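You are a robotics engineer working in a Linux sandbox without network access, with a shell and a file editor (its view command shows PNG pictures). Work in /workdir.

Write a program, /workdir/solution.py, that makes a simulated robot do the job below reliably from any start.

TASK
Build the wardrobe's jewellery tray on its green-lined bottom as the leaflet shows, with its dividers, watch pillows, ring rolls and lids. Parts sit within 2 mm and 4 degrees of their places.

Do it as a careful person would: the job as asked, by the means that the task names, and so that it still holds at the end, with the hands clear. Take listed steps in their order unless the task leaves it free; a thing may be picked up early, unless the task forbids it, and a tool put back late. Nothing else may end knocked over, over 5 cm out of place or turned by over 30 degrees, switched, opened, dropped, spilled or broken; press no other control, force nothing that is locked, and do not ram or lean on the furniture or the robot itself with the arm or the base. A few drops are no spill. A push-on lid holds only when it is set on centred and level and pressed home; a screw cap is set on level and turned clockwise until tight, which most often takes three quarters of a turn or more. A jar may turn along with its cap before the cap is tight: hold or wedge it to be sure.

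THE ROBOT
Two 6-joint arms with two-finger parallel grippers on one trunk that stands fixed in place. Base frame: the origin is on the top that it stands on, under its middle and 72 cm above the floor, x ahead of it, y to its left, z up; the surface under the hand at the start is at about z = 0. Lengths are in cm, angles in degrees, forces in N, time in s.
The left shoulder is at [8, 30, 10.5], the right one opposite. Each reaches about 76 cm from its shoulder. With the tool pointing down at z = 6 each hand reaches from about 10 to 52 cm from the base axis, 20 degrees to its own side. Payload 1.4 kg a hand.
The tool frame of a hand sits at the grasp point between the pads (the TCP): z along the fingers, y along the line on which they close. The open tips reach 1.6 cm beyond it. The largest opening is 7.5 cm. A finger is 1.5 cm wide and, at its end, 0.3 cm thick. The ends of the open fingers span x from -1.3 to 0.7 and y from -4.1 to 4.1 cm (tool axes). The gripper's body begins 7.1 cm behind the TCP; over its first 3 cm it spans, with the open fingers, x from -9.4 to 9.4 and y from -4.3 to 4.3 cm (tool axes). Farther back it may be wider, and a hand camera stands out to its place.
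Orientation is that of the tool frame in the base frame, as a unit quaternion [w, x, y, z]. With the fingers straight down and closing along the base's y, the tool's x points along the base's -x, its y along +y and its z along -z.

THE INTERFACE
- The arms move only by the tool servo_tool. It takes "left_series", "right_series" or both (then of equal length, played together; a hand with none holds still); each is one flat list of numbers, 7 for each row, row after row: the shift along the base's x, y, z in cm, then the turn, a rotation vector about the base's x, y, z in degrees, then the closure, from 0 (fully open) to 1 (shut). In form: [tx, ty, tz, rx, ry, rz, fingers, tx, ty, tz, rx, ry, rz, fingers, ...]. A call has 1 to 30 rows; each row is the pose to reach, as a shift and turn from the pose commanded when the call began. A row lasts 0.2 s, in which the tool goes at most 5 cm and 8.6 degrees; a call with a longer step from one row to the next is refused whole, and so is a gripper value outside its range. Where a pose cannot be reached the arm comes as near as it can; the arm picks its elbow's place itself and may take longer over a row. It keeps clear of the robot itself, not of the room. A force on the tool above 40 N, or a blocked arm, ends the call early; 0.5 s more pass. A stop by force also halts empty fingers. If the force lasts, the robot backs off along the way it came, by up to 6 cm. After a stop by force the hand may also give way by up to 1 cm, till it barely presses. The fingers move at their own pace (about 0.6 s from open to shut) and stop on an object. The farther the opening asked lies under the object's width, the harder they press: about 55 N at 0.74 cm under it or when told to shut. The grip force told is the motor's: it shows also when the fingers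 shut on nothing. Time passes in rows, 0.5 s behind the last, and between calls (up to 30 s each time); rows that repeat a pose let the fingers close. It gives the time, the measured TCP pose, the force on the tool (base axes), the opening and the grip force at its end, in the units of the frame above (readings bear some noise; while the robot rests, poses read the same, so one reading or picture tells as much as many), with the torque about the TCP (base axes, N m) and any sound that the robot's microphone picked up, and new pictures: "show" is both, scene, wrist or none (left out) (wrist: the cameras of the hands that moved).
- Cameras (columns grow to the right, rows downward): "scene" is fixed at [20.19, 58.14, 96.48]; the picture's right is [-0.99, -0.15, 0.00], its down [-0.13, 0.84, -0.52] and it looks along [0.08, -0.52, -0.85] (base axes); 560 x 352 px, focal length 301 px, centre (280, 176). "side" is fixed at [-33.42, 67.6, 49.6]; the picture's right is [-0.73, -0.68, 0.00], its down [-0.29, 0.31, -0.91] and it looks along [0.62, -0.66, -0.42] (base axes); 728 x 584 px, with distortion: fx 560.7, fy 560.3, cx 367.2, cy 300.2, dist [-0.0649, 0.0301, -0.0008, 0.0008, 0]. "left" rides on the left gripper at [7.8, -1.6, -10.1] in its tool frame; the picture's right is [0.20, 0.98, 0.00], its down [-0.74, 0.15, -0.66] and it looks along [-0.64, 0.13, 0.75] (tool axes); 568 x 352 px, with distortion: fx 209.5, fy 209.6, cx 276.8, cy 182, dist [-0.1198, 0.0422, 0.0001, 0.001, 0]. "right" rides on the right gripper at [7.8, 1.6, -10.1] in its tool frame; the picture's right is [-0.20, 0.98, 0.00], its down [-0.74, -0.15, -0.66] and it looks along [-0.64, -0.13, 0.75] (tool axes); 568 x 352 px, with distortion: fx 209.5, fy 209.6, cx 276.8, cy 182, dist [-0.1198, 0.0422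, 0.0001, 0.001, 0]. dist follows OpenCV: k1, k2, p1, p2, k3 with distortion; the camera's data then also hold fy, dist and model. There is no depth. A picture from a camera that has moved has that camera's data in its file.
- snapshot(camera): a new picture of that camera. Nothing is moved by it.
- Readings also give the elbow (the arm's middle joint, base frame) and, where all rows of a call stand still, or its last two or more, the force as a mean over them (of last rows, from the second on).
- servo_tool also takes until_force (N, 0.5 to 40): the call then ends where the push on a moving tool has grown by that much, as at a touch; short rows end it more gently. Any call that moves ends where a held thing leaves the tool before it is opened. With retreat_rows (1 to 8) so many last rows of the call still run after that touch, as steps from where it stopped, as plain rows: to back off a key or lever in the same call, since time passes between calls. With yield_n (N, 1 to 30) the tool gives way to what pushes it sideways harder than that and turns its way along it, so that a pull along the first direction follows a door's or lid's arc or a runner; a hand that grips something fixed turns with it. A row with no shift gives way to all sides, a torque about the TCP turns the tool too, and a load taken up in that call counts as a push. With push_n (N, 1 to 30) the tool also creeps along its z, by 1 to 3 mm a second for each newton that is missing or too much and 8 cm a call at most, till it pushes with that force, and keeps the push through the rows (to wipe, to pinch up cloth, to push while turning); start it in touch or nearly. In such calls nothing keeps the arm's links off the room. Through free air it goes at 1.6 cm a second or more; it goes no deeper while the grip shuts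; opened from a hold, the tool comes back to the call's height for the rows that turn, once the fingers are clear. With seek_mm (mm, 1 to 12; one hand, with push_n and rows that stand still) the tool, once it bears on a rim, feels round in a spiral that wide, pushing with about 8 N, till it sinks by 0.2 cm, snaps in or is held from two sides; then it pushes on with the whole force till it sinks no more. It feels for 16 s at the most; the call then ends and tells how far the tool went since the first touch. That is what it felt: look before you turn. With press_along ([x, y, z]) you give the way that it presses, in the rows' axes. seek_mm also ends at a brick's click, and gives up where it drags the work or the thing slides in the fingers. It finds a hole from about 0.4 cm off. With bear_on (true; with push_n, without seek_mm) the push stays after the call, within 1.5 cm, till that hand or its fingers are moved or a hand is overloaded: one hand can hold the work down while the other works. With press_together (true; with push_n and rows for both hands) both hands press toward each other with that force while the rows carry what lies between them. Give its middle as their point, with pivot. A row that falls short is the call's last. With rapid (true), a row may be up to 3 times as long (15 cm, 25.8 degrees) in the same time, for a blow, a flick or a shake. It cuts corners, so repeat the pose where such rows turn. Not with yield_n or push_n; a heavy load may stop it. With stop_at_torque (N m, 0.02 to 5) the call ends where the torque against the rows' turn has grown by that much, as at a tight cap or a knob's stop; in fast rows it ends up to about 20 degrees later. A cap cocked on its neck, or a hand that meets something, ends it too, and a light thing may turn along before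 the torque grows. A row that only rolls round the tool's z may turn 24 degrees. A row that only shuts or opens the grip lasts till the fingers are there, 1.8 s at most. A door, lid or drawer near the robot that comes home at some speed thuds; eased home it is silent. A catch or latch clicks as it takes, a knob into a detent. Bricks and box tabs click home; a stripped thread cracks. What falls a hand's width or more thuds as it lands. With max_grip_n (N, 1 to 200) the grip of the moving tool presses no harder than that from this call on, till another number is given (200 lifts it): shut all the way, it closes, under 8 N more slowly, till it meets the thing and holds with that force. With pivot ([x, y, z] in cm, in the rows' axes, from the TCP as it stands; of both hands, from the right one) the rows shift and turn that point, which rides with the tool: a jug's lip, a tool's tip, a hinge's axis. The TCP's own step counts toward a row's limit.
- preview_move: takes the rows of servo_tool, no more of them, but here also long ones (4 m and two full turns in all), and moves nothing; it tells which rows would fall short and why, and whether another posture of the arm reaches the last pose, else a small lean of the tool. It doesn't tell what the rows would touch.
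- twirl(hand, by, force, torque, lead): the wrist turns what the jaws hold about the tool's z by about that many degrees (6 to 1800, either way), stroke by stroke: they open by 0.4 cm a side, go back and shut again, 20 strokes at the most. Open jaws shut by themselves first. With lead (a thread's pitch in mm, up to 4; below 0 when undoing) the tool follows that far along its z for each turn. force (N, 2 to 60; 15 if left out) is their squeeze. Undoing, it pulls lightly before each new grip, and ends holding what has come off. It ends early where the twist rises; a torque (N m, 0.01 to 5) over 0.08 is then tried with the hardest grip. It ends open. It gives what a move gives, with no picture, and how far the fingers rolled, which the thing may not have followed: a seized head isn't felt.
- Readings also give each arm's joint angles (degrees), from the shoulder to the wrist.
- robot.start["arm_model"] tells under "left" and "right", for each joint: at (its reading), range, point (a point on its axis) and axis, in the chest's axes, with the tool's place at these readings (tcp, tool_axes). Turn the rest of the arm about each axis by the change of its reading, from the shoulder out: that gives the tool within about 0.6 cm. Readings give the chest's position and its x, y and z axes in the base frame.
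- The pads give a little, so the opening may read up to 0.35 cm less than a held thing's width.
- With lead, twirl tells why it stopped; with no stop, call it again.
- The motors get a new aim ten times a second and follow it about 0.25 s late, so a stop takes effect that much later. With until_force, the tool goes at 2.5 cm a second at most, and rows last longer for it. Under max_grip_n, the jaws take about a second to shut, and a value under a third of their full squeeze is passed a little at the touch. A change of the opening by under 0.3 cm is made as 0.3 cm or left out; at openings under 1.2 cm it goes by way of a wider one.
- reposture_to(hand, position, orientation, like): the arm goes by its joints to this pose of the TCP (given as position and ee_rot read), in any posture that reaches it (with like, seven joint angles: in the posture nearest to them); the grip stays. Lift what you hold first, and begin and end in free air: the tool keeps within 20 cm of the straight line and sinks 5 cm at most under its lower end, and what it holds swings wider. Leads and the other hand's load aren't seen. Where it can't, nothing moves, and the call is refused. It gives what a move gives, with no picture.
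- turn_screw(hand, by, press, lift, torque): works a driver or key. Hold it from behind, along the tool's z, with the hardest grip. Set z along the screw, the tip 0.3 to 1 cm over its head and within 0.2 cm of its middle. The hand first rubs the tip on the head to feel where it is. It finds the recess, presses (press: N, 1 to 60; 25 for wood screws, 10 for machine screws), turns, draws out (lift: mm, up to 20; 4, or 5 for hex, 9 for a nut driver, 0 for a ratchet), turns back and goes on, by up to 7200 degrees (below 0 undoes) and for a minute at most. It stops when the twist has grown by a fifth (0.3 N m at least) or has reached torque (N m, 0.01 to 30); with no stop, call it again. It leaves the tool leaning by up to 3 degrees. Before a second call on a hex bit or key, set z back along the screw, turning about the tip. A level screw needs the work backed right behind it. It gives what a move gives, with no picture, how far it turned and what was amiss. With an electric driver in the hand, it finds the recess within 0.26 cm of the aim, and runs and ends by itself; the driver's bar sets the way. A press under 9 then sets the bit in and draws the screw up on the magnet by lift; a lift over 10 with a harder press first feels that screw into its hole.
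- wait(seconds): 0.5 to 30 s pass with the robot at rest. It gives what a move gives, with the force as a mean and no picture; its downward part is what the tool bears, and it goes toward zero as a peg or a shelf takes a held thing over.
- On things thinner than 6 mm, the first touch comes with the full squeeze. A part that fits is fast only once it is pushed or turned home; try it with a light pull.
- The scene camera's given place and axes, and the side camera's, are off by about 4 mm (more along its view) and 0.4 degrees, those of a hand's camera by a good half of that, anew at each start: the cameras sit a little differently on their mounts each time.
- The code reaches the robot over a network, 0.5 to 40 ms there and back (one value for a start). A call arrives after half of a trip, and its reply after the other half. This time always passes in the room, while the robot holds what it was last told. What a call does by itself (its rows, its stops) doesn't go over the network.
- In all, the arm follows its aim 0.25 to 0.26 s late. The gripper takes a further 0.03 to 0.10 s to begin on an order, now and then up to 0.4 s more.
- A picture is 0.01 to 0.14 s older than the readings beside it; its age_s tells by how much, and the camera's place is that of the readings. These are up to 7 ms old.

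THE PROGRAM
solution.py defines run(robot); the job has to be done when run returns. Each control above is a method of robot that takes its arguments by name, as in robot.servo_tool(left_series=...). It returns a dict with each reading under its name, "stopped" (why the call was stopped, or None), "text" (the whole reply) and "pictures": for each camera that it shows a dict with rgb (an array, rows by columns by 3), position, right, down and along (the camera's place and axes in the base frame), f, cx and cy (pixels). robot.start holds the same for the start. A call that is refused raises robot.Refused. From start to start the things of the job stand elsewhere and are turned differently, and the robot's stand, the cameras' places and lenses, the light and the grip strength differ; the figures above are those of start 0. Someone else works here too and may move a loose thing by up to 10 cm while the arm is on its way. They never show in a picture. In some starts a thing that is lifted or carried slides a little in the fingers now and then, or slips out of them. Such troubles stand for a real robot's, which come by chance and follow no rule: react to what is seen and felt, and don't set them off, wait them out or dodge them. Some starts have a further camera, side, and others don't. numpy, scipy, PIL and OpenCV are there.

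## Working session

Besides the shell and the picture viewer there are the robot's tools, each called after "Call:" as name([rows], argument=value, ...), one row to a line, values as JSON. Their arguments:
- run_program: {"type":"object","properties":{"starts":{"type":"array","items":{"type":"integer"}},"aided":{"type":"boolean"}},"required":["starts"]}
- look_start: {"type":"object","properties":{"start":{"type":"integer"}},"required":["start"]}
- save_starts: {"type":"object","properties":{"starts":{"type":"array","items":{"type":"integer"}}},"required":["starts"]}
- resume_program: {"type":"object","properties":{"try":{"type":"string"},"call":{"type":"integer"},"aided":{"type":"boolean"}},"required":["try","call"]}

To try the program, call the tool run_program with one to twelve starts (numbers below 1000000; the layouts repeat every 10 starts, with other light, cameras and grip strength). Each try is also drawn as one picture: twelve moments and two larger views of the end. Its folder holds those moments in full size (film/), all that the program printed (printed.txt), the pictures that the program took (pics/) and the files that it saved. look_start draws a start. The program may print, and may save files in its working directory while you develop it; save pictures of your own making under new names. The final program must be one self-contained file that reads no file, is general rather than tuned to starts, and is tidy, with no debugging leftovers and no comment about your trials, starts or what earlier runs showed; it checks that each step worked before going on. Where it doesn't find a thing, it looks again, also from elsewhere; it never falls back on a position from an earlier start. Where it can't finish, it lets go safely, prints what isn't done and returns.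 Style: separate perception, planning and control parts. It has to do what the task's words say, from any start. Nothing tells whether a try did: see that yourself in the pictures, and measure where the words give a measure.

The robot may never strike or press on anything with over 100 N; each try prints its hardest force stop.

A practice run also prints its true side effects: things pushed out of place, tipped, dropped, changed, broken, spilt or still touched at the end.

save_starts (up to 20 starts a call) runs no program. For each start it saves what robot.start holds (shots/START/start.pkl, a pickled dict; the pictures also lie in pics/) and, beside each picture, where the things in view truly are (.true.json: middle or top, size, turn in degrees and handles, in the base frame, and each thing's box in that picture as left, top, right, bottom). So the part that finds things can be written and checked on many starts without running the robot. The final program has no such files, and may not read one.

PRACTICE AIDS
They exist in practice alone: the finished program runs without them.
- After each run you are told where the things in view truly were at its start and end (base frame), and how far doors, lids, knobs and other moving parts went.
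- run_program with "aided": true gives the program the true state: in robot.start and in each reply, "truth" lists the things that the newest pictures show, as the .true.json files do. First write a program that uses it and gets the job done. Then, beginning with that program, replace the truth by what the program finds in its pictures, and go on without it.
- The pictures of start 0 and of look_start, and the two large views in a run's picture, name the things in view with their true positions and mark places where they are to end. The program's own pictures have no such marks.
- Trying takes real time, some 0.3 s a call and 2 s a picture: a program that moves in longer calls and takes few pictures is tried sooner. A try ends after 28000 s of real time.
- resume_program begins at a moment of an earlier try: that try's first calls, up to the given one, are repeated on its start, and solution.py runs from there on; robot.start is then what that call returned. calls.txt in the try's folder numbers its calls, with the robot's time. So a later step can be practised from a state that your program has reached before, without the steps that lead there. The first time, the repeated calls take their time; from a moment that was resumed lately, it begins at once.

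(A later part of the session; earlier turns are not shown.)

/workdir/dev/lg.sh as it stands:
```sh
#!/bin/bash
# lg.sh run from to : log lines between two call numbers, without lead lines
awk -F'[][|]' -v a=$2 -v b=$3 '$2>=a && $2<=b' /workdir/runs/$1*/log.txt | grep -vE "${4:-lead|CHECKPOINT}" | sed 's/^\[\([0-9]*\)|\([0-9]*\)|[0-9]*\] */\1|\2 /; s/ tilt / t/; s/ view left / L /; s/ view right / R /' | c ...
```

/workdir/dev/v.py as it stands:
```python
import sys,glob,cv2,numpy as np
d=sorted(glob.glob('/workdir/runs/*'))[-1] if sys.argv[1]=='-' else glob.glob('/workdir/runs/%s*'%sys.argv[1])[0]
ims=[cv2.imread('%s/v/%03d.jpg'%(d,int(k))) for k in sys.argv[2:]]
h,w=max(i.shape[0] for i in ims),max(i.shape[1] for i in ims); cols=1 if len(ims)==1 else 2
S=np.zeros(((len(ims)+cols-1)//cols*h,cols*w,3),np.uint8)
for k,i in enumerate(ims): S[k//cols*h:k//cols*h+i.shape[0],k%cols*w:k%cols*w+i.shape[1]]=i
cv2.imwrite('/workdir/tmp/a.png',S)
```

```bash
cd /workdir && dev/lg.sh 018_start64 60 215 CHECKPOINT 190 | grep -v "lead" | head -120
```

```text
60|29 L lwa H 46/0.81,10/0.73 moved 0.01 0.1 T(-0.5 0.4 0.1 t2) |
62|30 L lwa H 49/0.69,16/0.71 50/0.73,16/0.80 moved 0.02 0.1 T(-0.4 0.5 0.1 t1) |
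64|31 L lwa H 45/0.72,12/0.72 moved 0.00 0.0 T(-0.4 0.4 0.1 t1) |
66|32 L lwa H 44/0.67,10/0.59 41/0.66,10/0.60 41/0.64,10/0.51 moved 0.02 0.0 T(-0.4 0.4 0.0 t2) |
66|32 start_near_end 0 0.67 -0.21 ok
69|33 L lwa H 41/0.71,10/0.61 moved 0.01 0.0 T(-0.4 0.5 0.0 t1) |
69|33 start_far_end 0 0.89 0.73 ok
71|34 L lwa H 44/0.67,10/0.59 44/0.67,10/0.59 44/0.68,10/0.63 moved 0.01 0.0 T(-0.3 0.4 0.0 t1) |
71|34 push_home 0 0.96 0.91 ok
71|34 RELEASE long wall 0.01 0.02 -0.03 -0.20 -0.17 -0.13
76|35 L lwa  143/0.96,15/0.91 moved 0.03 0.0 T(-0.3 0.4 0.0 t1) |
76|35 PLACED lwa 0.00 ok; lwa 0.01 ok;
76|35 TAKE short wall left 30.64 -2.70 3.22 fit t0 at -1.60 0.00 4.00
78|36 L swa  104/0.80,6/0.96 moved 0.02 0.1 T(-0.3 0.5 -0.0 t0) | sho0.5
80|37 L swa  134/0.79,18/0.87 moved 0.02 0.2 T(-0.3 0.5 -0.0 t0) |
82|38 L swa  135/0.72,18/0.77 moved 0.01 0.1 T(-0.3 0.5 0.0 t0) |
83|38 gripped 0.95
85|39 L swa H 74/0.83,13/0.93 moved 0.08 0.4 T(-0.3 0.5 -0.0 t0) | sho0.6
87|40 L swa H 50/0.85,10/0.96 moved 0.06 0.3 T(-0.4 0.5 0.1 t4) |
89|41 L swa H 50/0.83,9/0.88 moved 0.01 0.0 T(-0.5 0.4 -0.0 t5) |
91|42 L swa H 48/0.84,7/0.91 moved 0.01 0.0 T(-0.4 0.4 0.1 t5) |
93|43 L swa H 47/0.85,6/0.96 moved 0.01 0.1 T(-0.4 0.4 0.0 t5) |
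93|43 start_near_end 0 0.99 -0.43 ok
96|44 L swa H 46/0.84,6/0.96 moved 0.01 0.1 T(-0.5 0.4 0.0 t1) |
96|44 start_far_end 0 1.66 1.59 ok
98|45 L swa H 42/0.86,2/0.96 moved 0.02 0.1 T(-0.4 0.5 0.1 t1) |
98|45 push_home 0 4.70 4.57 ok
98|45 RELEASE short wall -0.04 -0.06 -0.13 -0.43 -0.01 0.06
103|46 L swa  119/0.94,5/0.93 moved 0.01 0.1 T(-0.4 0.4 -0.1 t1) |
103|46 PLACED lwa 0.03 ok; lwa 0.02 ok; swa 0.00 ok;
103|46 PULL 48.67 24.05 1.20
105|47 L swa  77/0.92,7/0.77 moved 0.01 0.0 T(-0.4 0.4 -0.1 t1) |
107|48 L swa  113/0.82,8/0.86 moved 0.03 0.1 T(-0.4 0.4 -0.0 t1) |
109|49 L swa  107/0.73,7/0.76 moved 0.02 0.1 T(-0.4 0.4 -0.0 t1) |
110|49 gripped 0.91
112|50 L swa  43/0.83,2/0.31 moved 0.02 0.1 T(-0.3 0.4 0.1 t2) | lwa0.4 lwa0.4
114|51 L swa  42/0.83,2/0.74 moved 0.04 0.2 T(-0.3 0.4 -0.1 t1) |
116|52 L swa  41/0.87,2/0.94 moved 0.02 0.1 T(-0.4 0.5 -0.1 t1) |
119|53 L swa  94/0.93,6/0.70 moved 0.03 0.1 T(-0.5 0.5 0.1 t0) |
119|53 PULLED 41.79 23.81 1.30 9.52
119|53 TAKE short wall left 30.98 1.81 3.19 stand t0 at 0.00 0.00 4.00
121|54 L swa  91/0.77,9/0.99 moved 0.05 0.0 T(-0.3 0.5 0.0 t0) |
123|55 L swa  123/0.73,9/0.98 moved 0.01 0.1 T(-0.3 0.5 0.0 t0) |
125|56 L swa  137/0.65,9/0.78 133/0.66,7/0.87 moved 0.01 0.1 T(-0.3 0.5 0.0 t0) |
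126|56 gripped 0.91
128|57 L swa H 77/0.89,5/0.95 moved 0.09 0.2 T(-0.3 0.5 0.0 t1) |
128|57 STAND 42.01 46.48 0.00 116.69
130|58 L swa H 75/0.74,5/0.80 moved 0.03 0.0 T(-0.5 0.5 0.1 t1) |
132|59 L swa H 75/0.71,5/0.81 moved 0.01 0.0 T(-0.6 0.5 0.0 t0) |
136|60 L swa  118/0.78,12/0.75 moved 0.02 0.1 T(-0.6 0.5 0.1 t0) |
136|60 TAKE short wall left 42.08 46.49 2.25 fit t30 at -1.60 0.00 4.00
139|61 L swa  77/0.92,11/0.97 moved 0.06 0.3 T(-0.6 0.5 0.0 t0) |
141|62 L swa  112/0.62,9/0.84 113/0.62,11/0.82 moved 0.02 0.1 T(-0.5 0.5 0.0 t0) |
143|63 L swa  105/0.64,10/0.74 105/0.63,10/0.77 moved 0.02 0.3 T(-0.6 0.5 0.0 t0) | lho0.5
145|64 L swa  108/0.66,11/0.71 107/0.66,10/0.73 moved 0.01 0.1 T(-0.6 0.5 0.0 t0) | lho0.5
147|65 L swa  103/0.62,12/0.79 104/0.62,12/0.79 moved 0.01 0.0 T(-0.6 0.5 0.0 t0) | lho0.5
148|65 gripped 0.91
150|66 L swa H 62/0.85,4/1.00 moved 0.04 0.1 T(-0.4 0.4 -0.0 t0) |
152|67 L swa H 40/0.81,4/1.00 moved 0.02 0.1 T(-0.3 0.6 -0.0 t5) |
154|68 L swa H 40/0.79,4/1.00 moved 0.01 0.0 T(-0.4 0.6 0.0 t5) |
156|69 L swa H 41/0.77,4/0.99 moved 0.01 0.0 T(-0.4 0.5 0.0 t5) |
158|70 L swa H 39/0.79,4/1.00 moved 0.03 0.0 T(-0.4 0.6 0.1 t4) |
158|70 start_near_end 0 1.14 -0.20 ok
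161|71 L swa H 39/0.80,4/1.00 moved 0.03 0.0 T(-0.4 0.6 0.0 t0) |
161|71 start_far_end 0 2.31 2.19 ok
163|72 L swa H 35/0.81,0/0.00 moved 0.03 0.0 T(-0.4 0.6 0.1 t1) |
163|72 push_home 0 3.83 3.79 AGAIN
165|73 L swa H 35/0.77,0/0.00 moved 0.03 0.0 T(-0.4 0.6 0.1 t1) |
165|73 push_home 1 3.76 3.78 AGAIN
167|74 L swa H 35/0.78,0/0.00 moved 0.03 0.0 T(-0.4 0.5 0.0 t1) |
167|74 push_home 2 3.71 3.78 AGAIN
169|75 L swa H 34/0.80,0/0.00 moved 0.01 0.0 T(-0.5 0.5 0.1 t1) |
169|75 push_home 3 3.70 3.82 AGAIN
169|75 TROUBLE the short wall does not go in
169|75 RECOVER
177|77 REPLY None | heard: thud, thud
182|80 sift 5 lwa0.38/415 swa0.64/190 ldi0.63/44 ldi0.43/38 lho0.66/157
182|80 FOUND swa(19,52,24.7)~ ldi(28,56,2.7) ldi(23,55,2.7) sdi(30,-7,2.8) sdi(30,-12,2.8) rro(29,-20,1.7) rro(32,-28,1.7) wpi(16,19,1.9) wpi(38,64,1.9) lli(43,-11,1.4) lli(14,1,1.4) bbo(42,
184|81 L swa H 40/0.83,4/1.00 moved 0.02 0.0 T(-0.4 0.5 0.1 t4) | lwa0.3
186|82 L swa H 41/0.75,4/1.00 moved 0.01 0.0 T(-0.4 0.5 0.1 t4) | lwa0.3
188|83 L swa H 41/0.81,4/1.00 moved 0.01 0.0 T(-0.5 0.5 0.1 t4) | lwa0.3
190|84 L swa H 39/0.85,4/1.00 moved 0.01 0.0 T(-0.4 0.5 0.2 t4) | lwa0.3
190|84 start_near_end 0 1.33 -0.00 ok
193|85 L swa H 39/0.85,4/1.00 moved 0.01 0.0 T(-0.4 0.5 0.1 t0) | lwa0.4 swa0.5
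193|85 start_far_end 0 2.21 2.12 ok
195|86 L swa H 36/0.85,0/0.00 moved 0.00 0.0 T(-0.4 0.5 0.2 t1) | lwa0.3
195|86 push_home 0 4.49 4.66 ok
195|86 RELEASE short wall -0.03 -0.10 -0.07 -0.57 -0.43 0.22
200|87 L swa  120/0.86,1/0.50 moved 0.05 0.2 T(-0.3 0.5 -0.0 t0) | lwa0.3 swa0.6
200|87 PLACED lwa 0.05 ok; lwa 0.03 E(-2.5 -16.1 -2.6 t90); swa 0.00 ok; swa 0.05 E(0.5 0.1 0.1 tilt 0);
200|87 TAKE long divider left 23.44 55.51 2.72 fit t0 at -6.20 0.00 3.10
202|88 L ldi  76/0.94,12/0.95 moved 0.18 0.1 T(-0.4 0.4 -0.0 t0) |
204|89 L ldi  85/0.94,15/0.89 moved 0.02 0.1 T(-0.4 0.4 -0.0 t0) |
206|90 L ldi  71/0.88,13/0.85 moved 0.01 0.1 T(-0.4 0.4 0.0 t0) |
207|90 gripped 0.49
209|91 L ldi H 30/0.81,9/0.85 moved 0.02 0.1 T(-0.4 0.3 0.1 t0) |
211|92 L ldi H 55/0.90,9/0.98 moved 0.04 0.1 T(-0.4 0.4 0.0 t3) | lwa0.3 swa0.1
213|93 L ldi H 54/0.88,8/0.85 moved 0.01 0.0 T(-0.5 0.4 0.0 t3) | lwa0.3 swa0.2
215|94 L ldi H 55/0.89,9/0.80 moved 0.01 0.1 T(-0.5 0.4 0.1 t3) | lwa0.3 swa0.6 swa0.2
```

```bash
cd /workdir && dev/lg.sh 018_start64 156 178 CHECKPOINT 190 | grep "lead"; python dev/v.py 018_start64 53 70 71 75 76 77
```

```text
157|69 lead 29 T dq -0.01 0.18 -0.74 0.43 -0.20 -0.23 q -8 46 56 77 62 95 F 2 0 0 w 0.91
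160|70 lead 56 T dq 0.03 0.19 0.19 -0.32 0.39 0.19 q -9 47 61 72 58 93 F 3 0 1 w 0.91
162|71 lead 29 T dq -0.03 -1.21 -1.19 1.54 0.07 -0.18 q -9 46 65 67 58 93 F 2 0 5 w 0.91
164|72 lead 29 T dq -0.10 -1.84 -1.13 1.82 -0.08 -0.18 q -10 46 66 67 58 93 F -2 -1 6 w 0.91
166|73 lead 29 T dq 0.01 -2.67 -0.79 1.84 -0.23 0.16 q -9 45 67 66 58 93 F 1 0 8 w 0.95
168|74 lead 29 T dq -0.14 -2.52 -2.03 3.24 -0.31 0.05 q -10 46 66 66 58 94 F 4 1 11 w 0.95
172|75 lead 10  dq -0.13 0.53 0.59 -0.73 0.02 -0.36 q -10 47 57 76 58 93 F -3 -1 -3 w 0.91
```

View /workdir/tmp/a.png

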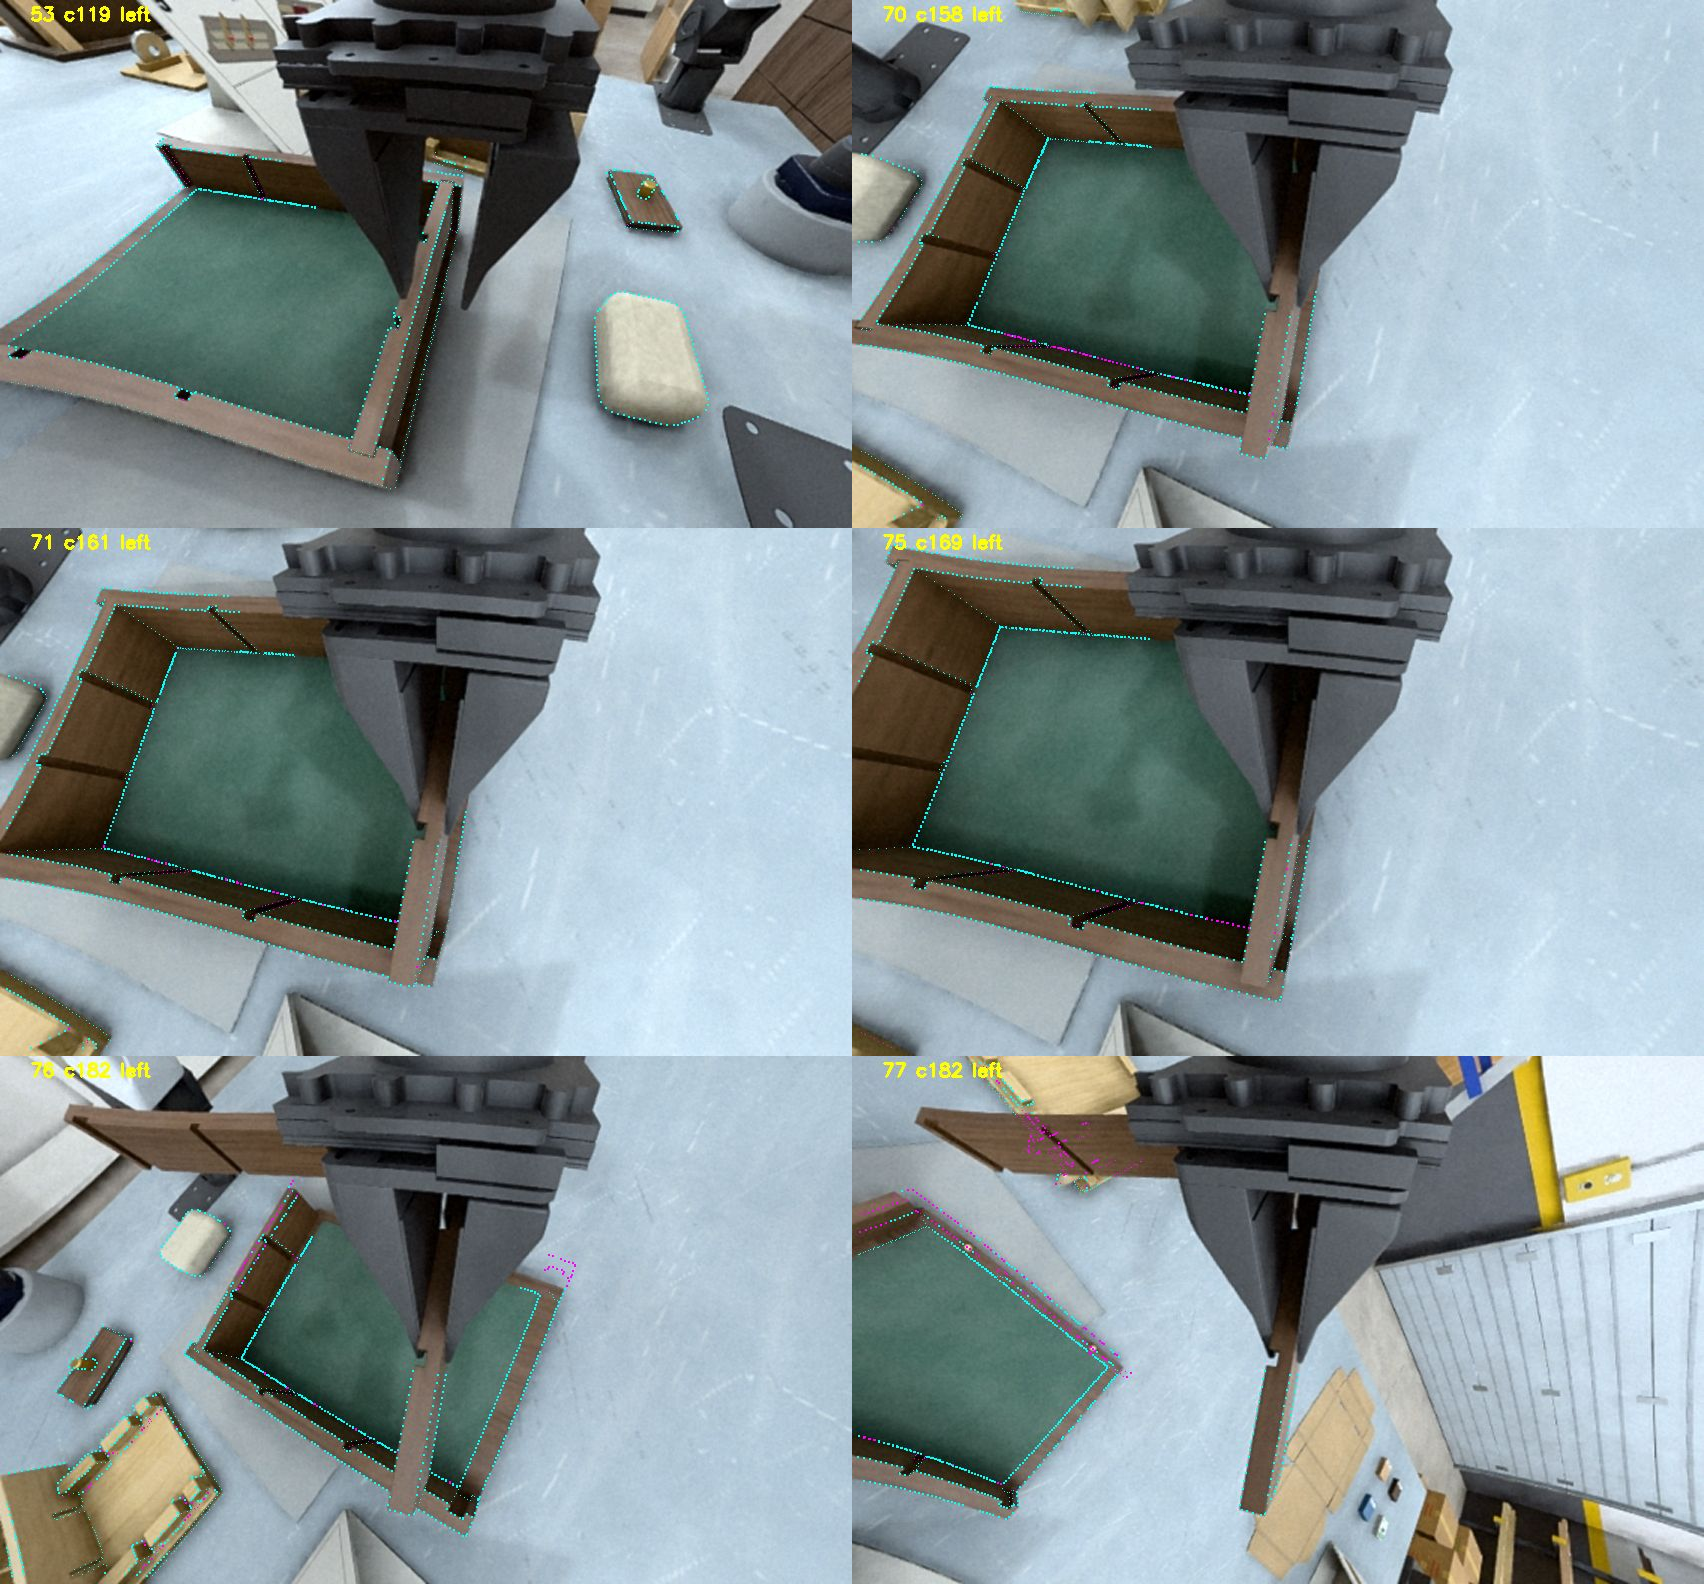

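```bash
cd /workdir && for r in 018_start66 018_start75 018_start67 018_start68; do echo == $r; grep -nE "TROUBLE" runs/$r/log.txt | cut -c1-120; done; echo; grep -B14 -A4 TROUBLE runs/018_start66/log.txt | grep -vE "lead|CHECKPOINT" | sed 's/^\[\([0-9]*\)|\([0-9]*\)|[0-9]*\] */\1|\2 /; s/ tilt / t/; s/ view left / L /; s/ view right / R /' | cut -c1-170
```

```text
== 018_start66
171:[186|76|472] TROUBLE the long divider has shifted in the fingers
211:[230|93|582] TROUBLE the long divider has shifted in the fingers
298:[322|128|828] TROUBLE a long divider does not sit in its place
312:[351|140|900] TROUBLE a short divider is missing
324:[368|146|977] TROUBLE the short divider is not where it was
543:[580|227|1454] TROUBLE a short wall does not sit in its place
== 018_start75
223:[230|95|586] TROUBLE a short divider does not sit in its place
232:[244|101|614] TROUBLE the short divider is not where it was
244:[259|107|658] TROUBLE the short divider is not where it was
285:[304|125|772] TROUBLE a long divider does not sit in its place
515:[529|212|1260] TROUBLE the lid is not where it was
== 018_start67
484:[468|190|1096] TROUBLE the lid is not where it was
== 018_start68

177|72 L swa  155/0.91,7/0.87 moved 0.03 0.1 T(0.3 0.0 0.0 t0) |
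177|72 PLACED lwa 0.04 ok; lwa 0.06 ok; swa 0.02 ok; swa 0.00 ok;
177|72 TAKE long divider left 20.98 51.59 2.76 fit t0 at -6.20 0.00 3.10
179|73 L ldi  71/0.61,13/0.62 72/0.59,13/0.62 moved 0.24 0.5 T(0.1 0.2 -0.1 t0) |
181|74 L ldi  78/0.57,14/0.29 78/0.57,14/0.29 moved 0.11 0.1 T(-0.0 0.2 -0.1 t0) | wpi0.5 bbo0.6
183|75 L ldi  71/0.62,13/0.28 70/0.58,12/0.30 moved 0.11 0.1 T(-0.1 0.3 -0.1 t0) | wpi0.6
184|75 gripped 0.51
186|76 L ldi H 32/0.19,9/0.25 32/0.17,9/0.25 31/0.18,9/0.24 moved 0.01 0.0 T(0.5 0.2 -0.0 t1) |
186|76 TROUBLE the long divider has shifted in the fingers
186|76 RECOVER
199|81 sift 5 ldi0.59/292 ldi0.67/246 sdi0.43/24 LOST:sdi0.33/31
--
218|88 L ldi  180/0.58,11/0.58 180/0.57,11/0.60 161/0.52,9/0.55 moved 0.02 0.2 T(0.3 0.2 -0.0 t0) |
218|88 PLACED lwa 0.04 ok; lwa 0.05 ok; swa 0.02 ok; swa 0.05 ok; ldi 0.00 ok;
218|88 TAKE long divider left 17.10 53.21 2.73 fit t0 at 6.20 0.00 3.10
221|89 L ldi  48/0.52,13/0.52 50/0.47,10/0.45 moved 0.16 0.2 T(0.2 0.2 -0.0 t0) |
223|90 L ldi  78/0.59,15/0.34 78/0.60,15/0.33 moved 0.23 0.2 T(-0.0 0.2 -0.0 t0) |
225|91 L ldi  71/0.58,13/0.37 70/0.57,13/0.37 moved 0.07 0.2 T(-0.1 0.2 -0.0 t0) |
227|92 L ldi  81/0.57,13/0.27 81/0.58,13/0.29 moved 0.04 0.0 T(-0.1 0.2 -0.0 t0) |
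228|92 gripped 0.51
230|93 L ldi H 32/0.26,9/0.49 32/0.26,9/0.50 32/0.26,9/0.49 moved 0.01 0.0 T(0.5 -0.1 -0.1 t1) |
230|93 TROUBLE the long divider has shifted in the fingers
230|93 RECOVER
243|98 sift 5 ldi0.59/294 ldi0.64/245 sdi0.42/20 sdi0.55/29
--
310|124 L sdi H 57/0.42,0/0.66 58/0.41,1/0.39 57/0.41,0/0.66 moved 0.01 0.0 T(0.3 0.0 0.0 t5) | ldi0.5 wpi0.5 wpi0.6 bbo0.2
312|125 L sdi H 54/0.50,1/0.30 52/0.50,0/0.37 54/0.48,1/0.25 moved 0.02 0.0 T(0.3 0.0 0.0 t5) | ldi0.5 wpi0.6 wpi0.6 bbo0.2
312|125 start_near_end 0 1.11 -0.39 ok
315|126 L sdi H 52/0.52,1/0.61 52/0.53,1/0.69 52/0.52,1/0.37 moved 0.03 0.0 T(0.3 -0.0 0.0 t0) | ldi0.5 bbo0.1
315|126 start_far_end 0 1.69 1.64 ok
317|127 L sdi H 51/0.55,0/0.42 51/0.56,1/0.96 51/0.56,1/0.98 moved 0.02 0.0 T(0.3 0.0 0.0 t0) | ldi0.5 bbo0.1
317|127 push_home 0 4.57 4.50 ok
317|127 RELEASE short divider 0.02 -0.02 -0.04 -0.21 0.11 -0.16
322|128 L sdi  134/0.39,1/0.62 95/0.52,0/0.37 94/0.47,0/0.58 moved 0.59 1.7 T(0.4 -0.5 0.2 t0) | swa0.3 ldi0.1 ldi0.5 sdi0.2 bbo0.4
322|128 TROUBLE a long divider does not sit in its place
322|128 RECOVER
334|133 sift 5 ldi0.41/508 ldi0.38/328 LOST:sdi0.22/202 sdi0.40/217 bbo0.65/3233
334|133 sift 5 ldi0.40/495 ldi0.38/333 LOST:sdi0.31/236 sdi0.40/214 bbo0.65/3201
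334|133 sift 5 ldi0.40/496 ldi0.37/330 LOST:sdi0.30/254 sdi0.40/216 bbo0.65/3211
334|133 sift 5 ldi0.40/502 ldi0.37/329 LOST:sdi0.31/247 sdi0.40/218 bbo0.65/3222
351|140 sift 12 ldi0.40/695 ldi0.41/538 LOST:sdi0.31/247 sdi0.44/320 bbo0.65/4484
351|140 sift 12 ldi0.42/664 ldi0.44/503 LOST:sdi0.35/368 sdi0.44/322 bbo0.67/4400
351|140 sift 12 ldi0.42/662 ldi0.43/505 LOST:sdi0.35/372 sdi0.44/323 bbo0.67/4420
351|140 sift 12 ldi0.42/664 ldi0.43/508 LOST:sdi0.35/373 sdi0.44/323 bbo0.67/4420
351|140 FOUND LOST:sdi(33,18,3.0) rro(40,-24,1.6) rro(7,14,1.6) wpi(49,42,1.9) wpi(51,55,1.9) lli(44,2,1.4) lli(36,-9,1.4) bbo(33,22,1.2) lho(15,54,1.2) sho(20,-7,1.1) ll
351|140 TROUBLE a short divider is missing
351|140 RECOVER
366|145 sift 5 ldi0.33/376 ldi0.34/380 LOST:sdi0.35/373 sdi0.43/256 bbo0.61/2798
366|145 sift 5 ldi0.35/358 ldi0.38/359 LOST:sdi0.46/233 sdi0.44/256 bbo0.63/2713
366|145 sift 5 ldi0.35/353 ldi0.38/359 LOST:sdi0.48/238 sdi0.44/258 bbo0.63/2721
366|145 sift 5 ldi0.35/358 ldi0.38/361 sdi0.48/237 sdi0.44/256 bbo0.63/2722
366|145 FOUND sdi(32,18,3.1) rro(40,-24,1.6) rro(7,14,1.6) wpi(49,42,1.9) wpi(51,55,1.9) lli(44,2,1.4) lli(36,-9,1.4) bbo(33,22,1.3) lho(15,54,1.2) sho(20,-7,1.1) lle(63,
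366|145 TAKE short divider left 32.27 18.15 3.06 fit t0 at 0.00 0.00 3.10
368|146 L sdi  65/0.20,2/0.11 66/0.21,1/0.10 moved 0.00 0.0 T(0.8 0.2 -0.1 t0) | ldi0.4 ldi0.5 sdi0.6 bbo0.3
368|146 TROUBLE the short divider is not where it was
368|146 RECOVER
381|151 sift 5 ldi0.28/240 ldi0.51/468 LOST:sdi0.48/237 sdi0.38/171 bbo0.68/3193
--
565|222 L lli H 105/0.93,37/0.93 moved 0.08 0.4 T(0.3 0.3 0.0 t0) |
568|223 L lli H 104/0.76,37/0.87 moved 0.02 0.6 T(0.4 0.3 -0.1 t1) | ldi0.3 ldi0.6 sdi0.4 bbo0.3
570|224 L lli H 104/0.75,36/0.81 moved 0.01 0.1 T(0.3 0.4 -0.1 t0) | ldi0.3 ldi0.6 sdi0.2 bbo0.2 sho0.5
572|225 L lli H 103/0.72,35/0.83 moved 0.01 0.1 T(0.3 0.3 -0.0 t0) | ldi0.4 ldi0.6 sdi0.2 bbo0.2
575|226 L lli H 36/0.60,21/0.57 35/0.62,20/0.58 32/0.61,19/0.61 moved 0.02 0.0 T(0.4 0.3 -0.1 t1) | ldi0.5 ldi0.6 sdi0.2 bbo0.2
575|226 lower 0 -0.13 ok
575|226 RELEASE lid -0.02 -0.01 -0.17 -0.45 0.21 -0.08
580|227 L lli  73/0.86,37/0.79 moved 0.07 0.6 T(0.3 0.4 -0.2 t0) | swa0.1 ldi0.4 sdi0.4 rro0.5 bbo0.5
580|227 TROUBLE a short wall does not sit in its place
580|227 RECOVER
594|232 sift 5 ldi0.31/140 ldi0.45/211 sdi0.61/79 sdi0.54/92 rro0.53/22
```

```bash
cd /workdir && cat src/20_arm_model.py
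```

```text
# ======================================================================================
# Models: the arms
# ======================================================================================

class Chain:
    """Nominal kinematics of an arm: a turret, three pitch joints, a wrist yaw and a roll."""

    def __init__(self, start, side):
        model, joints = start['arm_model'][side], [0, 1, 3, 4, 5, 6]
        mirror = -np.sign(model['axis'][0][Z])
        sense, zero = np.array([mirror, 1, 1, 1, mirror, mirror]), np.array([0, 0, 0, 0, 90, 0])
        at = zero + sense * (np.array(model['at'])[joints] - zero)
        self.limits = np.sort(zero + sense * (np.array(model['range'])[joints].T - zero), 0).T
        chest = np.array(start['chest position'])
        points = np.array(model['point'])[joints] + chest
        self.base = points[0] * (1, 1, 0)
        turret = flat(*self.base, -at[0])
        _, shoulder, elbow, wrist, yaw_joint, _ = apply(inv(turret), points)
        along = rot((0, at[1:4].sum(), 0))[:, Z]
        self.shoulder = shoulder * (1, 0, 1)
        self.upper = norm(elbow - shoulder)
        self.fore = rot((0, -at[1:3].sum(), 0)) @ (elbow - wrist) * (-1, 0, -1)
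        self.neck = (yaw_joint - wrist) @ along
        centre = apply(turret, wrist + self.neck * along)
        self.tool = np.array(model['tool_axes']) @ (model['tcp'] + chest - centre)

    def links(self, q):
        """The frames of the six joints and of the tool, for one posture or many."""
        q = np.moveaxis(np.asarray(q, float), -1, 0)
        steps = (pose(self.base) @ turn(Z, -q[0]), pose(self.shoulder) @ turn(Y, q[1]),
                 shift(z=self.upper) @ turn(Y, q[2]), pose(self.fore) @ turn(Y, q[3]),
                 shift(z=self.neck) @ turn(X, 90 - q[4]), turn(Z, -q[5]), pose(self.tool))
        return list(itertools.accumulate(steps, np.matmul))

    def forward(self, q):
        return self.links(q)[-1]

    def inverse(self, T):
        """The elbow-up joint angles for tool poses; NaN where they are out of reach."""
        wrist = T[..., :3, 3] - T[..., :3, :3] @ self.tool - self.base
        azimuth = np.degrees(np.arctan2(wrist[..., Y], wrist[..., X]))
        R = turn(Z, -azimuth) @ T
        pitch = np.arctan2(R[..., 0, 2], R[..., 2, 2]) % (2 * np.pi)
        out = np.hypot(wrist[..., X], wrist[..., Y]) - self.shoulder[X] - self.neck * np.sin(pitch)
        up = wrist[..., Z] - self.shoulder[Z] - self.neck * np.cos(pitch)
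        a, b = self.upper, norm(self.fore)
        with np.errstate(invalid='ignore'):
            bend = np.arccos((out ** 2 + up ** 2 - a * a - b * b) / (2 * a * b))
        lift = np.arctan2(out, up) - np.arctan2(b * np.sin(bend), a + b * np.cos(bend))
        elbow = bend - np.arctan2(self.fore[X], self.fore[Z])
        yaw = np.arccos(np.clip(-R[..., 1, 2], -1, 1))
        roll = -np.arctan2(R[..., 1, 0], R[..., 1, 1])
        angles = (-np.radians(azimuth), lift, elbow, pitch - lift - elbow, yaw, roll)
        return np.degrees(np.stack(angles, -1))

    def margin(self, q):
        """How far postures are from a joint limit, or from having the wrist over the base."""
        room = np.minimum(q - self.limits[:, 0], self.limits[:, 1] - q).min(-1)
        out = self.links(q * (0, 1, 1, 1, 1, 1))[4][..., X, 3] - self.base[X]
        return np.nan_to_num(np.minimum(room, 3 * (out - 9)), nan=-90)

    def balls(self, q):
        """Centres of the balls of LINK_BALLS, for one posture or many."""
        frames = np.stack(self.links(q), -3)[..., LINK_BALLS[:, 0].astype(int), :3, :]
        return (frames[..., :3] @ LINK_BALLS[:, 1:4, None])[..., 0] + frames[..., 3]


def row_of_balls(link, start, end, radius, count):
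    return np.c_[np.full(count, link), np.linspace(start, end, count), np.full(count, radius)]


# Balls that enclose an arm behind its fingers: link, centre in that link's frame, radius.
LINK_BALLS = np.vstack([
    row_of_balls(0, (0, 0, 2.5), (1, 0, 9), 5.3, 3),
    row_of_balls(1, (0, 0, 4), (0, 0, 20), 4.2, 5),
    row_of_balls(2, (0, 0, 0), (-5, 0, 3), 5.5, 2),
    row_of_balls(2, (-6, 0, 7), (-6, 0, 21), 3.8, 5),
    row_of_balls(3, (0, 0, 0), (0, 0, 7), 5, 3),
    row_of_balls(4, (-6, 0, 0), (0, 0, 3), 4.6, 2),
    row_of_balls(6, (-6.5, -2.2, -10), (-6.5, 2.2, -10), 3.4, 2),
    row_of_balls(6, (-2.5, -2.2, -10), (-2.5, 2.2, -10), 3.4, 2),
    row_of_balls(6, (1.5, 0, -12), (5, 0, -12), 2.2, 2),
    row_of_balls(6, (8, 0, -11), (8, 0, -11), 3.4, 1),
])
BALL_RADII = LINK_BALLS[:, 4]
FOOT = box((-6, 7.5), 22.5, (-9, 5.7), UNKNOWN)      # the room kept free round an arm's base
MAST_BALLS = np.vstack([(0, 0, 2, 6), row_of_balls(0, (0, 0, 7), (-12, 0, 48), 4, 10)[:, 1:]])

# Cuts through a finger in the tool frame: z, least x, greatest x, thickness.
FINGER_CUTS = ((1.55, -.8, .6, .22), (-2, -3.3, .9, .6), (-5.5, -5, 1.2, 2.4),
               (-7.3, -5.5, 1.2, 2.4))
FINGERTIP = FINGER_CUTS[0][0]
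FULL_OPENING = 7.5
RAISED = np.array([0, -22, 98, 72, 90, 0.])     # a posture with the hand high and drawn in


def finger_points(opening):
    """Points on the outline of both fingers, in the tool frame."""
    points = []
    for a, b in zip(FINGER_CUTS, FINGER_CUTS[1:-1]):
        for z, low, high, thickness in np.linspace(a, b, 4, endpoint=False):
            outer = opening / 2 + thickness
            across = np.linspace(low, high, 2 + int((high - low) / .8))
            points.append(grid(across, (-outer, outer), (z,)))
    return np.vstack(points)


def gripper_shape(side, opening, grow=.25):
    """What the gripper hides from a camera, drawn slightly too large."""
    mirror = 1 if side == 'left' else -1
    solids = [Solid([(x, sign * (opening / 2 + y), z + grow) for z, low, high, thickness in cuts
                     for x in (low - grow, high + grow) for y in (-.6 * grow, thickness + grow)],
                    UNKNOWN)
              for sign in (-1, 1) for cuts in zip(FINGER_CUTS, FINGER_CUTS[1:])]
    rack = mirror * (opening / 2 + np.array([-3.8, 2]))
    solids.append(Solid(grid((-1.5, .7), rack, (-8, -6.1)), UNKNOWN))
    solids.append(Solid(grid((-9, .1), (-5.8 * mirror, 5.4 * mirror), (-14, -6.9)), UNKNOWN))
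    return Shape(solids)


def read_pose(reply, side):
    w, x, y, z = reply[side + '_ee_rot']
    return pose(reply[side + '_position'], Rotation.from_quat((x, y, z, w)).as_matrix())
```

```bash
cd /workdir && python dev/v.py 018_start66 75 76 127 128 146 227; sed -n 1,222p src/30_pictures.py
```

```text
# ======================================================================================
# Perception: pictures
# ======================================================================================

# Colours as shares of the bare table's: brightness L, warmth R - B and tint R + B - 2 G.
# Each row: mean and spread of L; then, for warmth and tint, value at L = 0, slope and spread.
COLOURS = np.array([
    (.9, .25, .03, -.02, .05, 0, 0, .016),            # TABLE
    (.41, .2, .222, .05, .055, -.012, .127, .022),    # WALNUT
    (.5, .13, -.036, 0, .035, -.09, -.25, .04),       # GREEN
    (.7, .3, .28, .183, .06, -.071, .015, .025),      # PINE
    (.39, .16, .255, .353, .07, .325, .434, .08),     # RED
    (.96, .3, .105, .157, .032, -.032, -.005, .016),  # CREAM
    (.6, .35, .377, .359, .08, -.053, -.204, .04),    # BRASS
    (.18, .13, .035, 0, .035, 0, .02, .018),          # UNKNOWN, mostly the gripper's black
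], np.float32)


def material_odds(light, warmth, tint):
    odds = np.dstack([np.exp(-.5 * (((light - l0) / ls) ** 2 + ((warmth - w0 - w1 * light) / ws) ** 2
                                    + ((tint - t0 - t1 * light) / ts) ** 2)) / (ls * ws * ts)
                      for l0, ls, w0, w1, ws, t0, t1, ts in COLOURS])
    return (odds / (odds.sum(2, keepdims=True) + 5)).astype(np.float16)


def sample(image, uv):
    """The image's channels at pixel positions of shape (rows, columns, 2)."""
    parts = [cv2.remap(np.ascontiguousarray(image[..., i:i + 4], np.float32), uv.astype(np.float32),
                       None, cv2.INTER_LINEAR, borderMode=cv2.BORDER_REPLICATE)
             for i in range(0, image.shape[2], 4)]
    return np.dstack(parts)


def camera_pose(picture):
    u, _, v = np.linalg.svd(np.array([picture['right'], picture['down'], picture['along']]).T)
    return pose(picture['position'], u @ v)


class View:
    """A picture with its lens, its pose and, for each pixel, the odds of each material."""

    def __init__(self, picture, whites):
        self.rgb = picture['rgb']
        self.size = np.array(self.rgb.shape[1::-1])
        self.pose = camera_pose(picture)
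        self.focal = np.array([picture['f'], picture.get('fy', picture['f'])], float)
        self.centre = np.array([picture['cx'], picture['cy']]) - .5
        self.distortion = np.array(picture.get('dist', np.zeros(5)), float)
        smooth = cv2.GaussianBlur(self.rgb.astype(np.float32), (0, 0), .6)
        red, green, blue = cv2.split(smooth / self.table_colour(smooth, whites))
        light, warmth = (red + green + blue) / 3, red - blue
        self.light, self.warmth = light.astype(np.float16), warmth.astype(np.float16)
        self.materials = material_odds(light, warmth, red + blue - 2 * green)

    def table_colour(self, image, whites):
        """The bare table's colour: the bluest common grey where the table should be. Its hue
        is pooled with that in the camera's earlier pictures, to which it is added."""
        uv, depth = self.project(grid(np.arange(3, 55, 1.), np.arange(-55, 55, 1.), (0,)))
        u, v = uv[self.inside(uv) & (depth > 1)].astype(int).T
        seen = image[v, u]
        hue = seen / (seen.mean(1, keepdims=True) + 1)
        grey = (seen.mean(1) > 100) & (np.abs(hue - 1) < .11).all(1)
        if grey.sum() > 60:
            warmth = hue[grey, 0] - hue[grey, 2]
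            whites.append(np.median(seen[grey][warmth < np.percentile(warmth, 20) + .04], 0))
        known = np.array(whites or [(180, 180, 180)], np.float32)
        return np.median(known / known.mean(1, keepdims=True), 0) * known[-1].mean()

    def project(self, points):
        local = (points - self.pose[:3, 3]) @ self.pose[:3, :3]
        x, y = np.moveaxis(np.clip(local[..., :2] / np.maximum(local[..., 2:], 1e-3), -3, 3), -1, 0)
        k1, k2, p1, p2, k3 = self.distortion
        r = x * x + y * y
        gain = 1 + r * (k1 + r * (k2 + r * k3))
        bent = np.stack([x * gain + 2 * p1 * x * y + p2 * (r + 2 * x * x),
                         y * gain + 2 * p2 * x * y + p1 * (r + 2 * y * y)], -1)
        return bent * self.focal + self.centre, local[..., 2]

    def rays(self, uv):
        """The rays through pixels, each as long as one unit of depth."""
        lens = np.array([[self.focal[0], 0, self.centre[0]], [0, self.focal[1], self.centre[1]],
                         [0, 0, 1]])
        xy = cv2.undistortPointsIter(np.ascontiguousarray(uv, float).reshape(-1, 1, 2), lens,
                                     self.distortion, None, None, (3, 20, 1e-7)).reshape(-1, 2)
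        return np.c_[xy, np.ones(len(xy))] @ self.pose[:3, :3].T

    def slopes(self, edges):
        """How far edge points move across their edges, in pixels, for a cm along each base axis."""
        return np.stack([((self.project(edges.point + d)[0] - edges.uv) * edges.across).sum(1)
                         for d in 1e-3 * np.eye(3)], 1) / 1e-3

    def inside(self, uv, border=1):
        return ((uv > border) & (uv < self.size - 1 - border)).all(-1)

    def pixels(self, stride):
        """The middles of the squares of a grid over the picture."""
        v, u = np.mgrid[:self.size[1]:stride, :self.size[0]:stride]
        return np.dstack([u, v]) + (stride - 1) / 2

    def hide(self, scene, stride=6):
        """Marks the pixels that the things of a scene cover, and some around them."""
        uv = self.pixels(stride)
        covered = cast(self.pose[:3, 3], self.rays(uv), scene)[2].reshape(uv.shape[:2]) >= 0
        self.clear = ~ndimage.binary_dilation(covered).repeat(stride, 0).repeat(stride, 1)

    def shows(self, points):
        """Whether points are in the picture and not hidden."""
        uv, depth = self.project(points)
        u, v = np.moveaxis(np.clip(uv, 0, self.size - 1).astype(int), -1, 0)
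        return self.inside(uv) & (depth > 2) & self.clear[v, u]


# What a camera may see: placed shapes, and balls (x, y, z, radius) that only hide things.
Scene = namedtuple('Scene', 'things balls')


def alone(shape, T):
    return Scene([(shape, T)], np.zeros((0, 4)))


def cast(origin, rays, scene):
    """What rays meet first: depth, index of the thing, material and normal."""
    count = len(rays)
    depth, normal = np.full(count, 1e4), np.zeros((count, 3))
    thing, material = np.full(count, -1), np.full(count, -1)
    for index, (shape, T) in enumerate(scene.things):
        start, local = apply(inv(T), origin), rays @ T[:3, :3] + 1e-9
        a, b = (shape.low - start) / local, (shape.high - start) / local
        enter, leave = np.minimum(a, b).max(1), np.maximum(a, b).min(1)
        near = np.flatnonzero((enter < leave) & (leave > 0) & (enter < depth))
        for solid in shape.solids if len(near) else ():
            slope = local[near] @ solid.planes[:, :3].T + 1e-12
            reach = -(solid.planes[:, :3] @ start + solid.planes[:, 3]) / slope
            entries = np.where(slope < 0, reach, -1e9)
            enter, leave = entries.max(1), np.where(slope > 0, reach, 1e9).min(1)
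            met = (enter < leave) & (enter > 0) & (enter < depth[near])
            hit = near[met]
            depth[hit], thing[hit], material[hit] = enter[met], index, solid.material
            normal[hit] = 0 if solid.smooth else \
                solid.planes[entries[met].argmax(1), :3] @ T[:3, :3].T
    centres, lengths = scene.balls[:, :3] - origin, (rays ** 2).sum(1)[:, None]
    closest = rays @ centres.T / lengths
    within = (centres ** 2).sum(1) - closest ** 2 * lengths < scene.balls[:, 3] ** 2
    hidden = (within & (closest > 0) & (closest < depth[:, None])).any(1)
    depth[hidden], thing[hidden], material[hidden] = 0, -1, UNKNOWN
    return depth, thing, material, normal


def outline(view, shape, T):
    """Rows of point, step and smoothness along a thing's edges and curved outlines."""
    rows = [np.c_[shape.edges, np.zeros(len(shape.edges))]]
    for solid in shape.solids:
        seen = apply(inv(view.pose) @ T, solid.cloud) if solid.smooth else None
        if seen is not None and seen[:, Z].min() > 1:
            order = cv2.convexHull((seen[:, :2] / seen[:, 2:]).astype(np.float32),
                                   returnPoints=False)[:, 0]
            for a, b in zip(solid.cloud[order], solid.cloud[np.roll(order, -1)]):
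                count = max(1, int(norm(b - a) / .3))
                step = (b - a) / count
                rows.append(np.c_[a + np.outer(np.arange(count) + .5, step),
                                  np.tile([*step, 1], (count, 1))])
    return np.vstack(rows)


def expected_edges(view, scene, count):
    """The edge points of the scene's first things that should show in a view."""
    rows = [np.zeros((0, 10))]
    for index, (shape, T) in enumerate(scene.things[:count]):
        edge = outline(view, shape, T)
        points = apply(T, edge[:, :3])
        uv, depth = view.project(points)
        step = 10 * (view.project(points + .1 * edge[:, 3:6] @ T[:3, :3].T)[0] - uv)
        length = norm(step, axis=1) + 1e-9
        thinned = np.diff(np.floor(np.cumsum(np.minimum(length / 3, 1))), prepend=0) > 0
        keep = (depth > 2) & view.inside(uv, 4) & (length > .2) & thinned
        rows.append(np.c_[np.full(len(uv), index), points, uv, step[:, ::-1] * (-1, 1)
                          / length[:, None], depth, edge[:, 6]][keep])
    rows = np.vstack(rows)
    if not len(rows):
        return None
    owner, uv, across, depth = rows[:, 0].astype(int), rows[:, 4:6], rows[:, 6:8], rows[:, 8]
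    probes = uv[:, None] + np.array([-2.2, -.3, .3, 2.2])[:, None] * across[:, None]
    met, thing, material, normal = [a.reshape(len(rows), 4, *a.shape[1:]) for a in
                                    cast(view.pose[:3, 3], view.rays(probes), scene)]
    slack = np.where(rows[:, 9] > 0, 1.2, .15 + .012 * depth)
    own = ((thing == owner[:, None]) & (np.abs(met - depth[:, None]) < slack[:, None]))[:, 1:3]
    alike = (np.diff(material) == 0) & (np.abs(np.diff(normal, axis=1)).sum(2) < .3)
    shows = own.any(1) & (met[:, 1:3].min(1) > depth - slack) & ~alike[:, 1] \
        & (material != UNKNOWN).all(1)
    lit = (normal[:, ::3, Z] > .7) & (thing[:, ::3] == owner[:, None])
    same = material[:, 0] == material[:, 3]
    worth = np.where(alike[:, 0] & alike[:, 2], 1, .15) * np.where(same & ~lit.any(1), .15, 1) \
        * np.where(rows[:, 3] < .45, .15, 1)
    edges = dict(owner=owner, point=rows[:, 1:4], uv=uv, across=across, depth=depth, worth=worth,
                 material=material[:, ::3], brighter=same * np.diff(lit.astype(int))[:, 0])
    return SimpleNamespace(**{k: v[shows] for k, v in edges.items()}) if shows.any() else None


def edge_scores(view, edges, reach):
    """Looks across each expected edge in steps of half a pixel. Gives for each step how well
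    the picture shows this edge there (0 to 1), and the exact offset at which it does."""
    half = int(2 * reach) + 4
    offsets = np.arange(-half, half + 1) / 2
    line = edges.uv[:, None] + offsets[:, None] * edges.across[:, None]
    along = (edges.across[:, ::-1] * (1, -1))[:, None]
    profile = sum(sample(view.rgb, line + d * along) for d in (-1, 0, 1)) / 3
    slope = norm(profile[:, 3:-1] - profile[:, 1:-3] + .7 * (profile[:, 4:] - profile[:, :-4]),
                 axis=2) / 2.4
    a, b, c = slope[:, 1:-3], slope[:, 2:-2], slope[:, 3:-1]
    odds, rows = sample(view.materials, line), np.arange(len(line))
    before, after = (np.where(this[:, None] >= 0, odds[rows, :, this], 1 - odds[rows, :, other])
                     for this, other in (edges.material.T, edges.material.T[::-1]))
    light = profile.sum(2) + 1
    contrast = (light[:, 8:] - light[:, :-8]) / (light[:, 8:] + light[:, :-8])
    score = ((b >= a) & (b > c) & (b > 3.5)) * b / (b + 12) \
        * (.08 + before[:, :-8]) * (.08 + after[:, 8:]) \
        * np.where(contrast * edges.brighter[:, None] < 0, .15, 1)
    peak = np.clip(.25 * (a - c) / np.minimum(a - 2 * b + c, -1e-6), -.5, .5)
    exact = offsets[4:-4] + peak + .39 * contrast       # blur moves edges to their dark side
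    return np.minimum(1, score / .3), exact
```

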